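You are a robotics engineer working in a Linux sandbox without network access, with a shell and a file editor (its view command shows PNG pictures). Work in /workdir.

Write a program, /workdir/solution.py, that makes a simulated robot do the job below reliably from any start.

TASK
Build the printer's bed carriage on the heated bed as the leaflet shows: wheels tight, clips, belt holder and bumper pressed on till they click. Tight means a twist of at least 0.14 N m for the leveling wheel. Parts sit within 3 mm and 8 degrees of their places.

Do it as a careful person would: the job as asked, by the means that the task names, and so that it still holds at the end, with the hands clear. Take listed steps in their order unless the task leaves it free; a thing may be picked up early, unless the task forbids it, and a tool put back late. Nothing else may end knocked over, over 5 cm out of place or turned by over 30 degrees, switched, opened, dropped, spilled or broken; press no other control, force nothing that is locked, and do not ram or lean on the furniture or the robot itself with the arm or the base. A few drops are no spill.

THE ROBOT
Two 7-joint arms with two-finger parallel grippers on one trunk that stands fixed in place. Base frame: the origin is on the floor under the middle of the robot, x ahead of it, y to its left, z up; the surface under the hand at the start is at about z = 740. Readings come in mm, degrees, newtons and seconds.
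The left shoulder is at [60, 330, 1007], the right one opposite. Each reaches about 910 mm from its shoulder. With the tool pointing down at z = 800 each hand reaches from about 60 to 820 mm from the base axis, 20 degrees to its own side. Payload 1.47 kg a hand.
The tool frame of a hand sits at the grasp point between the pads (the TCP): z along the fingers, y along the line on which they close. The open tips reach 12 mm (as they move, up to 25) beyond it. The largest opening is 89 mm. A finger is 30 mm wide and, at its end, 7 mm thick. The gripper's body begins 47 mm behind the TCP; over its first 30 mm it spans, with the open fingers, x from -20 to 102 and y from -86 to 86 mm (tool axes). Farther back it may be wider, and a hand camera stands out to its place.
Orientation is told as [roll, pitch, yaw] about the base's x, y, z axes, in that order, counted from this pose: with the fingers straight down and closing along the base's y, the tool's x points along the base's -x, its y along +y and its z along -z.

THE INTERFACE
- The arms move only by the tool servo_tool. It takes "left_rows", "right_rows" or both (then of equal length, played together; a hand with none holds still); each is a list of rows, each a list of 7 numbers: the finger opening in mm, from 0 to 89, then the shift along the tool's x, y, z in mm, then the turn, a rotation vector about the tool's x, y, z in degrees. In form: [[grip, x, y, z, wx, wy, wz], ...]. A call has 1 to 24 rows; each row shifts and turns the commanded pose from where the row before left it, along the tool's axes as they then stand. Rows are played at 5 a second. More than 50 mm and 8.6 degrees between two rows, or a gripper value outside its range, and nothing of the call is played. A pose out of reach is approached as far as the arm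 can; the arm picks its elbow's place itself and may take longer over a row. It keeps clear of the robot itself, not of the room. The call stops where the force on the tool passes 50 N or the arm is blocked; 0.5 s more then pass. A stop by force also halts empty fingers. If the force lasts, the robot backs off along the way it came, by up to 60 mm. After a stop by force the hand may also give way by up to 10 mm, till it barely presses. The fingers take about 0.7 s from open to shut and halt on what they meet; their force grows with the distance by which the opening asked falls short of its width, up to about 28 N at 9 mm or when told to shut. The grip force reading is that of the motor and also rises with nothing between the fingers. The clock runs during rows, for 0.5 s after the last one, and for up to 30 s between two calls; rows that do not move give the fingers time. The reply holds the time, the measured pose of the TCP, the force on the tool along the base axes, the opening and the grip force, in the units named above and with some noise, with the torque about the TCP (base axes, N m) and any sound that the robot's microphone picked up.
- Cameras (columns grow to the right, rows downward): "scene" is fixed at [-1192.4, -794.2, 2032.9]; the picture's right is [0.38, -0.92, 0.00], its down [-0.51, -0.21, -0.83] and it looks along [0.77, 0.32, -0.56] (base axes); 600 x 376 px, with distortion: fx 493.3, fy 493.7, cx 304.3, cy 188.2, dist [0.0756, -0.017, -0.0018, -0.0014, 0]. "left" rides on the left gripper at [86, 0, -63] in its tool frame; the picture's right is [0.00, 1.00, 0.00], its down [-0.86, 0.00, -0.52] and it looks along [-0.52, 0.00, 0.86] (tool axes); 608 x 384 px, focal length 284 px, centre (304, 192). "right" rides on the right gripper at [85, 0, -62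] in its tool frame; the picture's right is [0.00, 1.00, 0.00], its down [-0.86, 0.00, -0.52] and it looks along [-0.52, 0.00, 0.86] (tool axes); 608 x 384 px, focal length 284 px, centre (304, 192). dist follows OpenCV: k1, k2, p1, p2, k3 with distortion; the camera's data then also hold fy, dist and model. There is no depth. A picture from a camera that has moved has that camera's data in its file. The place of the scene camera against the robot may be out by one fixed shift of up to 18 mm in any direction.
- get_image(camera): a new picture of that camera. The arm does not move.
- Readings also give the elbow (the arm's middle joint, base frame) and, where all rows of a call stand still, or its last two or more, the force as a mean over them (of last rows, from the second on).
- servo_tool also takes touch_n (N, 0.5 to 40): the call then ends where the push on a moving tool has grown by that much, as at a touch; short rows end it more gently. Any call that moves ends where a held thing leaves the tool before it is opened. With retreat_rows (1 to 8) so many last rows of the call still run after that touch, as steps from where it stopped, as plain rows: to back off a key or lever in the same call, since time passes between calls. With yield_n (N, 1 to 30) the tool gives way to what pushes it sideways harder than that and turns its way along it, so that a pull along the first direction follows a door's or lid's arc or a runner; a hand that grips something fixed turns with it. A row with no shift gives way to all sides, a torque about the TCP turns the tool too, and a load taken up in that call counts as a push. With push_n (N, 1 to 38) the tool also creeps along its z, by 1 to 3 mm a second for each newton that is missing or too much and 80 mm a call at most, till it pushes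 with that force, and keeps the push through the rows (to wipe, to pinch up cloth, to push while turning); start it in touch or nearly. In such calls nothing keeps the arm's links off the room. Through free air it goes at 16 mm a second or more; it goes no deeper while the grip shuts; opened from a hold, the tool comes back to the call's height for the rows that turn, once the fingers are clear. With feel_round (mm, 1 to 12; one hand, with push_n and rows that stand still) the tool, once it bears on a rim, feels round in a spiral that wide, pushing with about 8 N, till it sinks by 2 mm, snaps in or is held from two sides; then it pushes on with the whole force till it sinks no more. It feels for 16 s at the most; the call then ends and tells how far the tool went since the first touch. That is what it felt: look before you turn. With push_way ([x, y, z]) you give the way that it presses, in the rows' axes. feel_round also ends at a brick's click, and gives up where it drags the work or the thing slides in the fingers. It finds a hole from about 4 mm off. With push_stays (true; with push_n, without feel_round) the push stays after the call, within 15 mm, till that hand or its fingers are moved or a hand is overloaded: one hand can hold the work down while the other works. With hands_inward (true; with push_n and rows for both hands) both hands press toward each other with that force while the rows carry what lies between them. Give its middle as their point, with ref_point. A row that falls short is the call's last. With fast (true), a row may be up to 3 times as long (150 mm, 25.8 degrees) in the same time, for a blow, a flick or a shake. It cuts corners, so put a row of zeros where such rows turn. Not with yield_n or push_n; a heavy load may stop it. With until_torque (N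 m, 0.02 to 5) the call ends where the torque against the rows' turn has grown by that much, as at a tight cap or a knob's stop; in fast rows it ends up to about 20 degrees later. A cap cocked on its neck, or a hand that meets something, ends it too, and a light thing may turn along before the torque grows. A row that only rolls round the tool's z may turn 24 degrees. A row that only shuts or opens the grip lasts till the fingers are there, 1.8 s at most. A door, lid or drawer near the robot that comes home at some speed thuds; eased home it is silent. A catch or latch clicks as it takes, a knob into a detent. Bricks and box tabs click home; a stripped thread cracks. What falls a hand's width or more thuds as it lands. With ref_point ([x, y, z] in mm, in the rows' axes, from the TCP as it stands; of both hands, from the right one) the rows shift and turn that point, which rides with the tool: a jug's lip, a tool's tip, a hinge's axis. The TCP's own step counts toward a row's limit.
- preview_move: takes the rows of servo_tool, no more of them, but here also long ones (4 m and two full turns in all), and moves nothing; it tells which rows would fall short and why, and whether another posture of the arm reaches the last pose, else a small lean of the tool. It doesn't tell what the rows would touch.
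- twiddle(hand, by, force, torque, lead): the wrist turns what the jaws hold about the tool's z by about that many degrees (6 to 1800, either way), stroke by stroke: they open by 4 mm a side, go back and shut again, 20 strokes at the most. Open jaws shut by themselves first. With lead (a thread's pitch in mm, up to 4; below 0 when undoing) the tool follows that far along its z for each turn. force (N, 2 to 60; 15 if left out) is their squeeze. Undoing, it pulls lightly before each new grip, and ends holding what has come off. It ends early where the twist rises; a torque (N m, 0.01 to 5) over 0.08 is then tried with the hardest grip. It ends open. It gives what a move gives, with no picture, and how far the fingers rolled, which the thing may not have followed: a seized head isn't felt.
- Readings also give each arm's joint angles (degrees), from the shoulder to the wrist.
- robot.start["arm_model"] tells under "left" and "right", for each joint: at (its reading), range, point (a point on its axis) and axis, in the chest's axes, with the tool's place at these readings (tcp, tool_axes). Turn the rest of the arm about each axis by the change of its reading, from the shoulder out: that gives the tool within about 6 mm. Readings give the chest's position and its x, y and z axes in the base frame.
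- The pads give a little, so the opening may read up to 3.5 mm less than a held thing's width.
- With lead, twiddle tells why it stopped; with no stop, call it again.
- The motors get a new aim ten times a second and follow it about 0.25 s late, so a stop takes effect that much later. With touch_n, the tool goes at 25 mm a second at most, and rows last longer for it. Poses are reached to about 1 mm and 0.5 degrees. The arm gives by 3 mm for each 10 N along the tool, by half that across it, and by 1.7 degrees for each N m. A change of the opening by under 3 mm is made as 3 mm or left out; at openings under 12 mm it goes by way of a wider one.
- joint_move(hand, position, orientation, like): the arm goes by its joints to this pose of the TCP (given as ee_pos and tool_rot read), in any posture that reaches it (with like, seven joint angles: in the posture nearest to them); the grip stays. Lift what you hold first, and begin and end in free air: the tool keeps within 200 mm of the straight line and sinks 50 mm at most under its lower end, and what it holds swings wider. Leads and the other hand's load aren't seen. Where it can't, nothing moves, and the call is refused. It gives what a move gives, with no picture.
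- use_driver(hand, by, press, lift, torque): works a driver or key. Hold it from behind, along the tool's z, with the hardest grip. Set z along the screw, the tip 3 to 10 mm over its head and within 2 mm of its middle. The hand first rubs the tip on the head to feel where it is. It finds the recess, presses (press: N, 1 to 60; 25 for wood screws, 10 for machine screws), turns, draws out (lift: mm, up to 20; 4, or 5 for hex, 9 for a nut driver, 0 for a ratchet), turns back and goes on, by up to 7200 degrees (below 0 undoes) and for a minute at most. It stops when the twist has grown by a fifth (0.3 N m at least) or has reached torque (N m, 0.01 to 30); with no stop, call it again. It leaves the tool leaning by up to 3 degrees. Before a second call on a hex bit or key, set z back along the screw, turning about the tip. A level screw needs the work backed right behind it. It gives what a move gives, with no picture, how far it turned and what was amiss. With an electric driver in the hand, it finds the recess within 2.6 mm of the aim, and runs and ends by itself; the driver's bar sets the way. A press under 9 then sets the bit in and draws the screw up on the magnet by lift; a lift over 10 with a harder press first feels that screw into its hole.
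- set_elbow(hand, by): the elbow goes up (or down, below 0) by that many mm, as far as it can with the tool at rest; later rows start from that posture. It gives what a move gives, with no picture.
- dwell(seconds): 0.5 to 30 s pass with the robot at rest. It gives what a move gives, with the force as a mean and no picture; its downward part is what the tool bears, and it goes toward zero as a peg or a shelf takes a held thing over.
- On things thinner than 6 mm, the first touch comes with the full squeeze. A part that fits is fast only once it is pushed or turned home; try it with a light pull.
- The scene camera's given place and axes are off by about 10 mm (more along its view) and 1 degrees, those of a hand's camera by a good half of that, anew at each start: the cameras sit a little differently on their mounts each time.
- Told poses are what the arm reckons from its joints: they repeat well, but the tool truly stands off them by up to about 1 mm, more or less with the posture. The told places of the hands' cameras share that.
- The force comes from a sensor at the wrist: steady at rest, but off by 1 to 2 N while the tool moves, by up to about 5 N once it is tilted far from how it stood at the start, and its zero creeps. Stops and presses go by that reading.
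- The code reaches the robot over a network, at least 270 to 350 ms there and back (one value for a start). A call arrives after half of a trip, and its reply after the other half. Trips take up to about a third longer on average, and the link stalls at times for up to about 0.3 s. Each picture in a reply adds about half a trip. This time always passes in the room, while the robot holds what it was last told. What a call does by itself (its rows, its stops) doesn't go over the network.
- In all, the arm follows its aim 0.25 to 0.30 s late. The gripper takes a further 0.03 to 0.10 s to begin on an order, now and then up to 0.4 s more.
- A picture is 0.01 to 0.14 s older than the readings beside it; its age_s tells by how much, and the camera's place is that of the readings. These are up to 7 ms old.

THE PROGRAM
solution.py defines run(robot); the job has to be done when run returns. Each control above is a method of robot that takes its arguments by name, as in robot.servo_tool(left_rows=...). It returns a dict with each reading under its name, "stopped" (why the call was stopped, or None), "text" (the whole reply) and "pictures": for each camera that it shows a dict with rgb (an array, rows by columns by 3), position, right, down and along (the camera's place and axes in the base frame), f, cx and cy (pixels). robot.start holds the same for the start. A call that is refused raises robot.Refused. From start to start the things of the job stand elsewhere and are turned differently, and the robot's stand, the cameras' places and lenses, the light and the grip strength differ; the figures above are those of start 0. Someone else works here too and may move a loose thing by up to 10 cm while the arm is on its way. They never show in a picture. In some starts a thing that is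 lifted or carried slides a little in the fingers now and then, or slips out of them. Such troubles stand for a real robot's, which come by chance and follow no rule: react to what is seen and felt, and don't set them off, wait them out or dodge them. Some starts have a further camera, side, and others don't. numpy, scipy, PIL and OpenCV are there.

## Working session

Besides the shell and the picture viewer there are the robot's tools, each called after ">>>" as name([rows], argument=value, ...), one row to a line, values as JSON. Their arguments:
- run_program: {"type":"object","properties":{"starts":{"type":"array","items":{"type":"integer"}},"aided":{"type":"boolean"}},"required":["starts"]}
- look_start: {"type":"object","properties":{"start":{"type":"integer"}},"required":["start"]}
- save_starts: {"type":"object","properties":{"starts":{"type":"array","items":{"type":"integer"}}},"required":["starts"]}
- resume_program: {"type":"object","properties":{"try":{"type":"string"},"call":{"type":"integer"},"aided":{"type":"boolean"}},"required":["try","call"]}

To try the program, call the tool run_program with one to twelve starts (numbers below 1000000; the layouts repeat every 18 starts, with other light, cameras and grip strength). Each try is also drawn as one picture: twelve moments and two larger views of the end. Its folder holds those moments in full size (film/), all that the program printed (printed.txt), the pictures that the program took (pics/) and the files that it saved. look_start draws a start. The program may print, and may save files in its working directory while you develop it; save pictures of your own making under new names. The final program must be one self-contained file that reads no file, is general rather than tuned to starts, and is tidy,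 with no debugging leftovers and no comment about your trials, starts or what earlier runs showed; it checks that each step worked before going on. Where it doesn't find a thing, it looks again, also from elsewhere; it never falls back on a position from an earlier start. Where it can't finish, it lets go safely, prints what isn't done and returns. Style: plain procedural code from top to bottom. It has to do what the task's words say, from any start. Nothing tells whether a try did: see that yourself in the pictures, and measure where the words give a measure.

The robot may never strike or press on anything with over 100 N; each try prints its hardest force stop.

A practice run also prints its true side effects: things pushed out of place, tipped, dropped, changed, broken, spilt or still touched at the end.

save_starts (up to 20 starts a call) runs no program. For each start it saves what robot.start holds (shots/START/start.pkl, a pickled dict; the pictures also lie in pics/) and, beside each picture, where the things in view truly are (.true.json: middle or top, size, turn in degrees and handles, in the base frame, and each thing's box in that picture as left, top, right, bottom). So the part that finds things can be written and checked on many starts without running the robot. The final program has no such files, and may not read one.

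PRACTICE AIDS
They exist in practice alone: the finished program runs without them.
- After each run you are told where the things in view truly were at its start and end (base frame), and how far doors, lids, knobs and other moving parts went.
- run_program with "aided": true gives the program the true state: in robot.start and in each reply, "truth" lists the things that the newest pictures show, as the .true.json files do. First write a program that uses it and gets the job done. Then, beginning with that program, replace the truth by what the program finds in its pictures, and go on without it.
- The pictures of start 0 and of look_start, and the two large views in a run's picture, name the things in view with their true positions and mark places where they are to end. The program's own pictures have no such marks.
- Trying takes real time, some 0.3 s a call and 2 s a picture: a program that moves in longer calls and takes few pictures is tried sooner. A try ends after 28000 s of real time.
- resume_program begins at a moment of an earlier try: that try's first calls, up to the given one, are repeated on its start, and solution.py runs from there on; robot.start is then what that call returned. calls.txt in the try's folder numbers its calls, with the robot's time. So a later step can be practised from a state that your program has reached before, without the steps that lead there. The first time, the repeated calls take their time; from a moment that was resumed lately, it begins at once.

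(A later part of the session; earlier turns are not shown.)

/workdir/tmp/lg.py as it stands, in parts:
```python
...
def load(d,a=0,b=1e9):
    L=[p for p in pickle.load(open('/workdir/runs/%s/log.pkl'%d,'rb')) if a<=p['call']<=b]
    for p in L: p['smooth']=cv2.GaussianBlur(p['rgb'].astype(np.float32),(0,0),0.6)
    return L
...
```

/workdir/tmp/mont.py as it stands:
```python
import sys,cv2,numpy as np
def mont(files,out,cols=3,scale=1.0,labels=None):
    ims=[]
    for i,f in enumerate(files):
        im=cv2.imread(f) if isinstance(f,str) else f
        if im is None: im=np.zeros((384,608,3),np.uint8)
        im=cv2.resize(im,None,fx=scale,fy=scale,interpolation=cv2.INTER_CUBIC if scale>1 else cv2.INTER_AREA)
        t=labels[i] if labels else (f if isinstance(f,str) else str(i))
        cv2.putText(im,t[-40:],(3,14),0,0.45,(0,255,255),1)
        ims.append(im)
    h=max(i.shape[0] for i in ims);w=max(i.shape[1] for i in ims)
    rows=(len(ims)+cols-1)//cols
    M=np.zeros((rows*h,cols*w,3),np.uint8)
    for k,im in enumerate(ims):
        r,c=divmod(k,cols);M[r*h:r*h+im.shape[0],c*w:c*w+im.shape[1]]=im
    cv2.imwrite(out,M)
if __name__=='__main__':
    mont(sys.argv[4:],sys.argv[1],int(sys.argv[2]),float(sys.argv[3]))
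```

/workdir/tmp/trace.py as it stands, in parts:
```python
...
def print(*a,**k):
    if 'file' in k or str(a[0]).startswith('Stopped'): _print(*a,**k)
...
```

View /workdir/tmp/a.png

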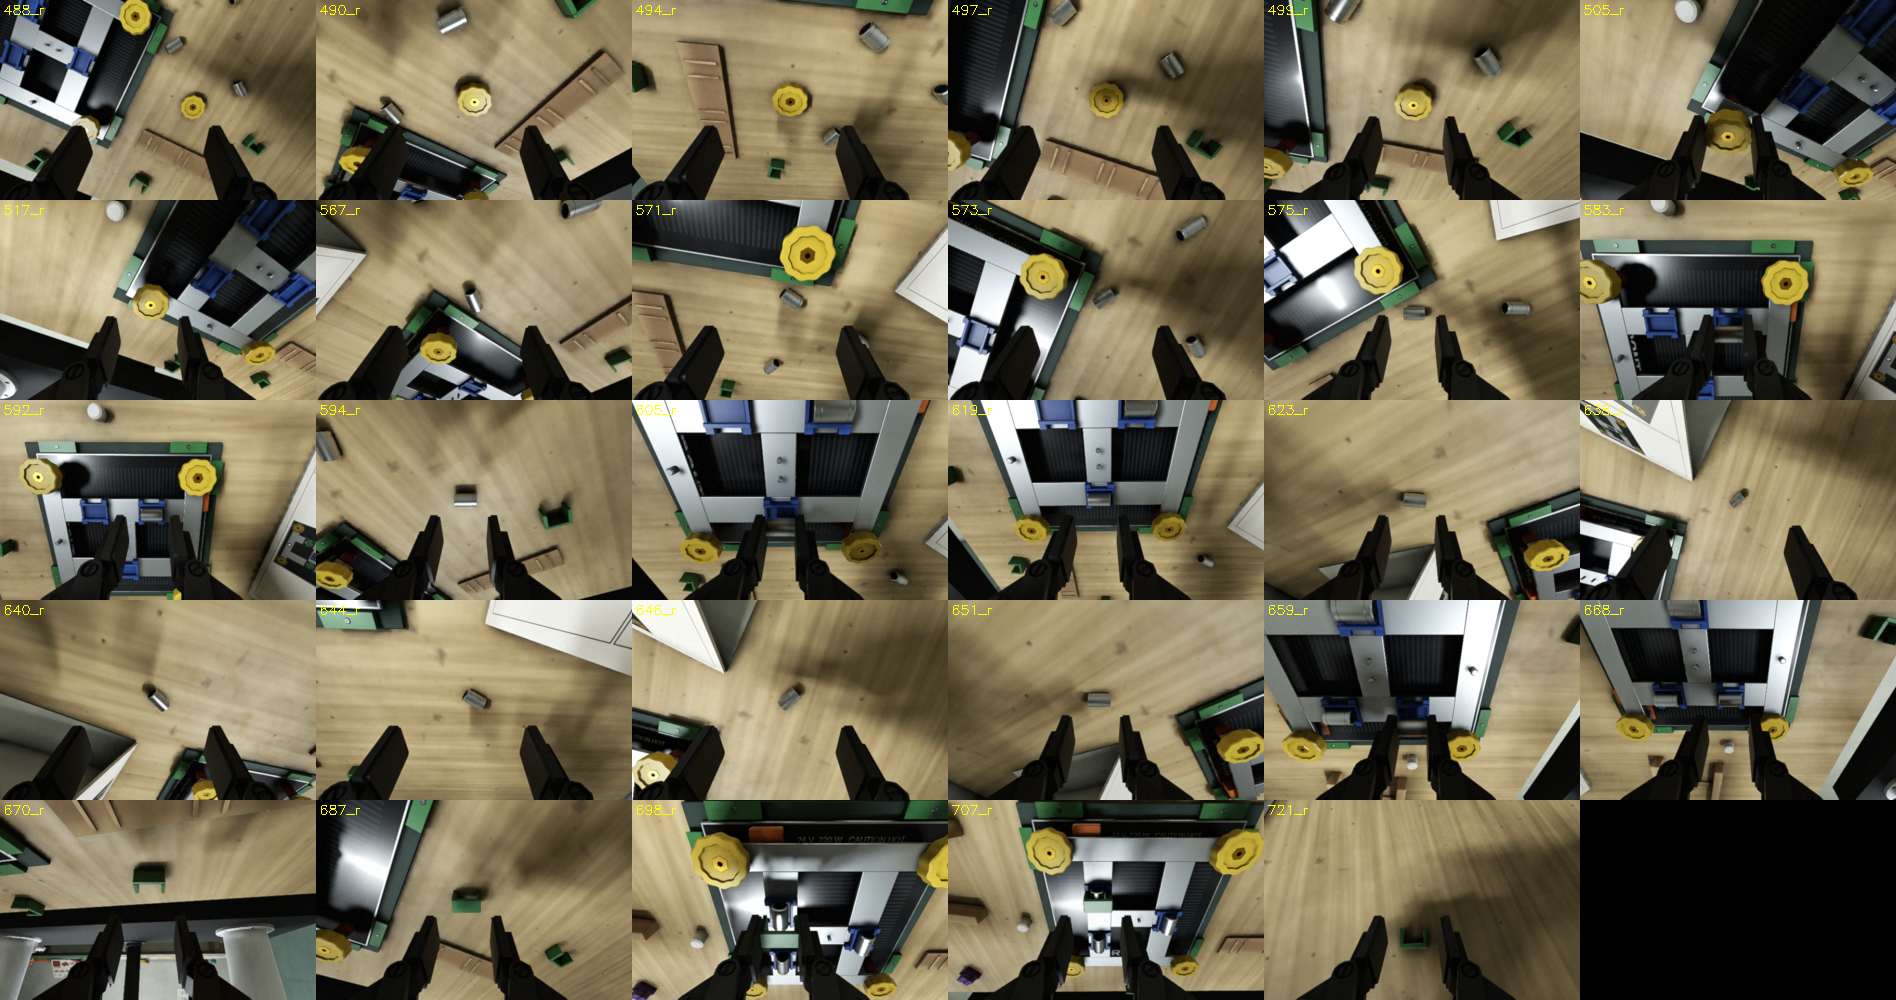

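```bash
cd /workdir/tmp && cat > z11.py <<'E'
from dev import *
import json
d='/workdir/runs/043_start142/pics/'
N=['623_right','638_right','646_right','651_right']
mont([cv2.imread(d+n+'.png') for n in N],'a.png',2,1.4,N)
for n in N: 
    j=json.load(open(d+n+'.json')); print(n,{k:j[k] for k in j if k in('position','along','right')})
E
python3 z11.py; grep -n get_image /workdir/runs/043_start142/calls.txt | awk -F: '{print $2}' | sed -n 72,82p;  sed -n 585,620p /workdir/runs/043_start142/calls.txt; ls /workdir/runs/043_start142/film
```

```text
623_right {'position': [638.7, -224.7, 880.4], 'right': [-0.8838, 0.4678, -0.0026], 'along': [0.2434, 0.4552, -0.8565]}
638_right {'position': [727.5, -125.5, 981.3], 'right': [0.2812, -0.9596, 0.0022], 'along': [-0.1808, -0.0553, -0.9819]}
646_right {'position': [713.9, -129.6, 909.2], 'right': [0.2784, -0.9604, 0.0018], 'along': [-0.1852, -0.0555, -0.9811]}
651_right {'position': [634.4, -220.3, 880.3], 'right': [-0.8415, 0.5404, -0.0037], 'along': [0.2833, 0.4355, -0.8544]}
563 1284.3 s get_image
567 1294.0 s get_image
582 1319.7 s get_image
584 1325.0 s get_image
588 1334.5 s get_image
590 1339.0 s get_image
594 1350.2 s get_image
602 1365.0 s get_image
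611 1377.8 s get_image
613 1386.9 s get_image
629 1418.4 s get_image
585 1327.7 s servo_tool
586 1331.9 s joint_move
587 1334.2 s servo_tool
588 1334.5 s get_image
589 1338.8 s servo_tool
590 1339.0 s get_image
591 1343.1 s servo_tool
592 1347.0 s joint_move
593 1349.9 s servo_tool
594 1350.2 s get_image
595 1351.8 s servo_tool
596 1352.9 s servo_tool
597 1354.0 s servo_tool
598 1356.6 s servo_tool
599 1357.7 s servo_tool
600 1359.0 s servo_tool
601 1364.7 s servo_tool
602 1365.0 s get_image
603 1366.4 s servo_tool
604 1367.5 s servo_tool
605 1368.5 s servo_tool
606 1369.6 s servo_tool
607 1373.3 s servo_tool
608 1374.6 s servo_tool
609 1376.5 s servo_tool
610 1377.5 s servo_tool
611 1377.8 s get_image
612 1386.6 s servo_tool
613 1386.9 s get_image
614 1388.8 s servo_tool
615 1389.9 s servo_tool
616 1392.5 s servo_tool
617 1393.6 s servo_tool
618 1394.9 s servo_tool
619 1400.1 s servo_tool
620 1401.2 s servo_tool
00_0s.png
01_60s.png
02_104s.png
03_192s.png
04_277s.png
05_437s.png
06_604s.png
07_879s.png
08_1029s.png
09_1276s.png
10_1495s.png
11_1780s.png
```

View /workdir/tmp/a.png

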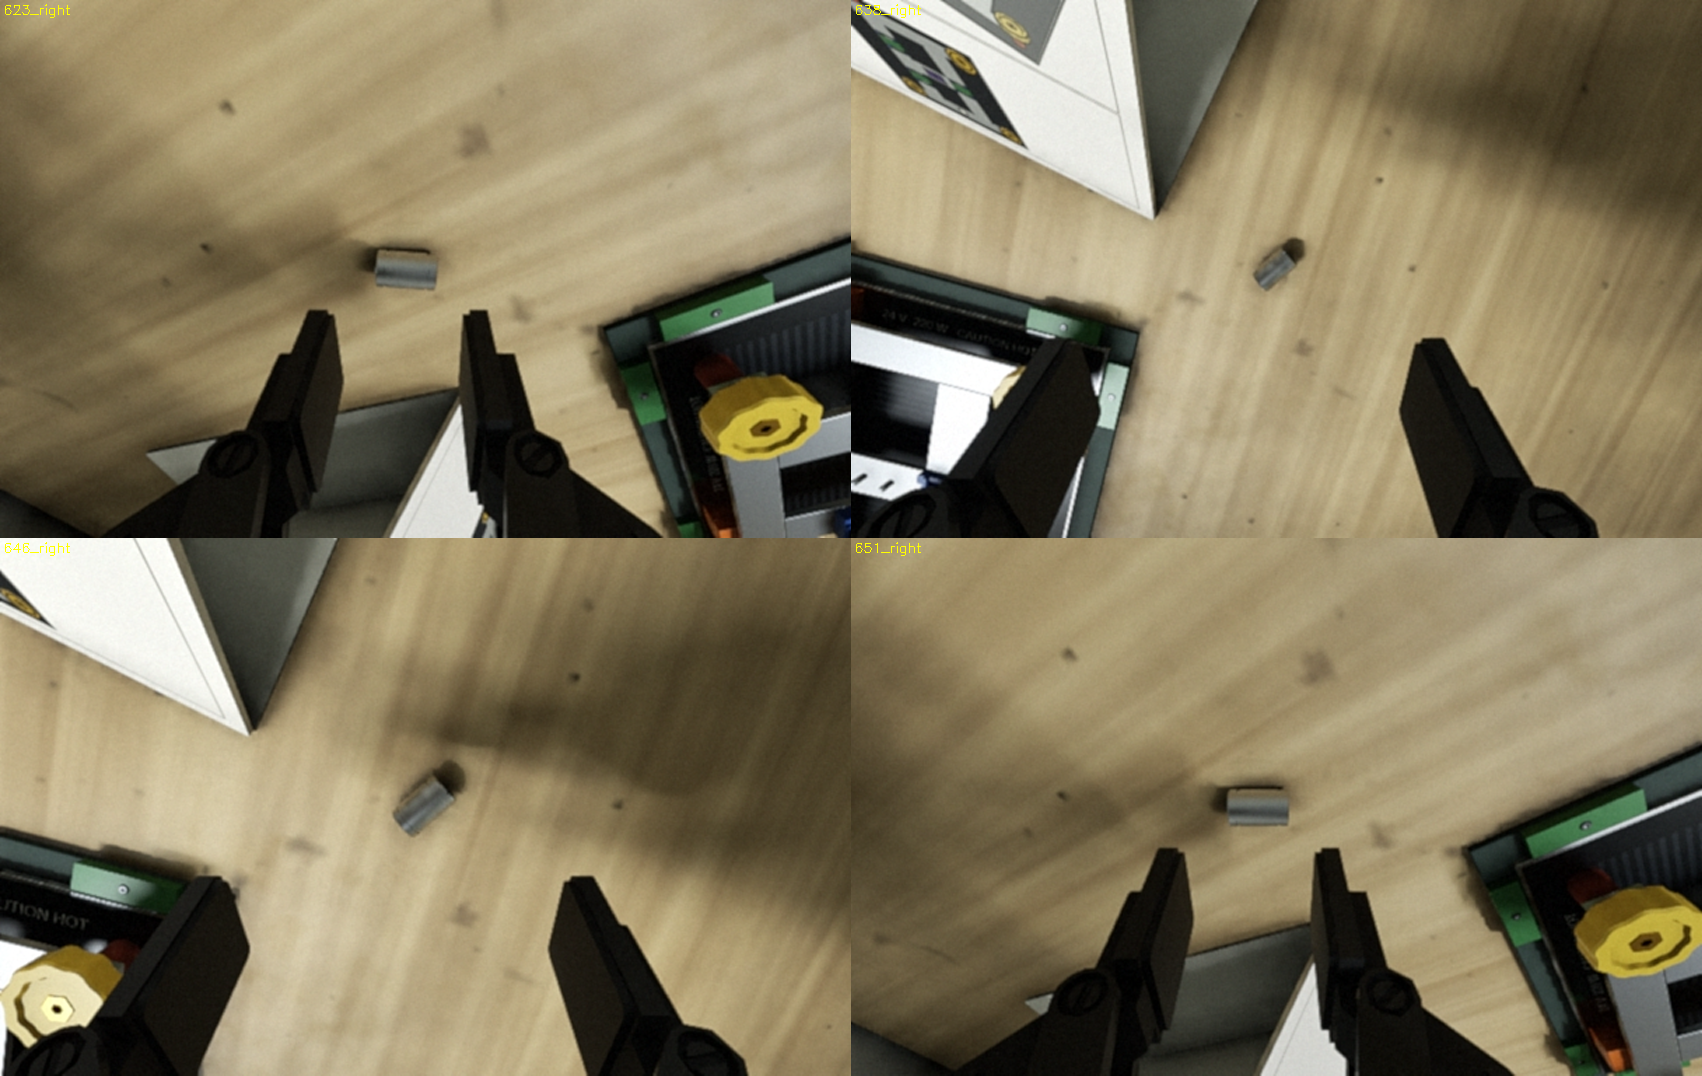

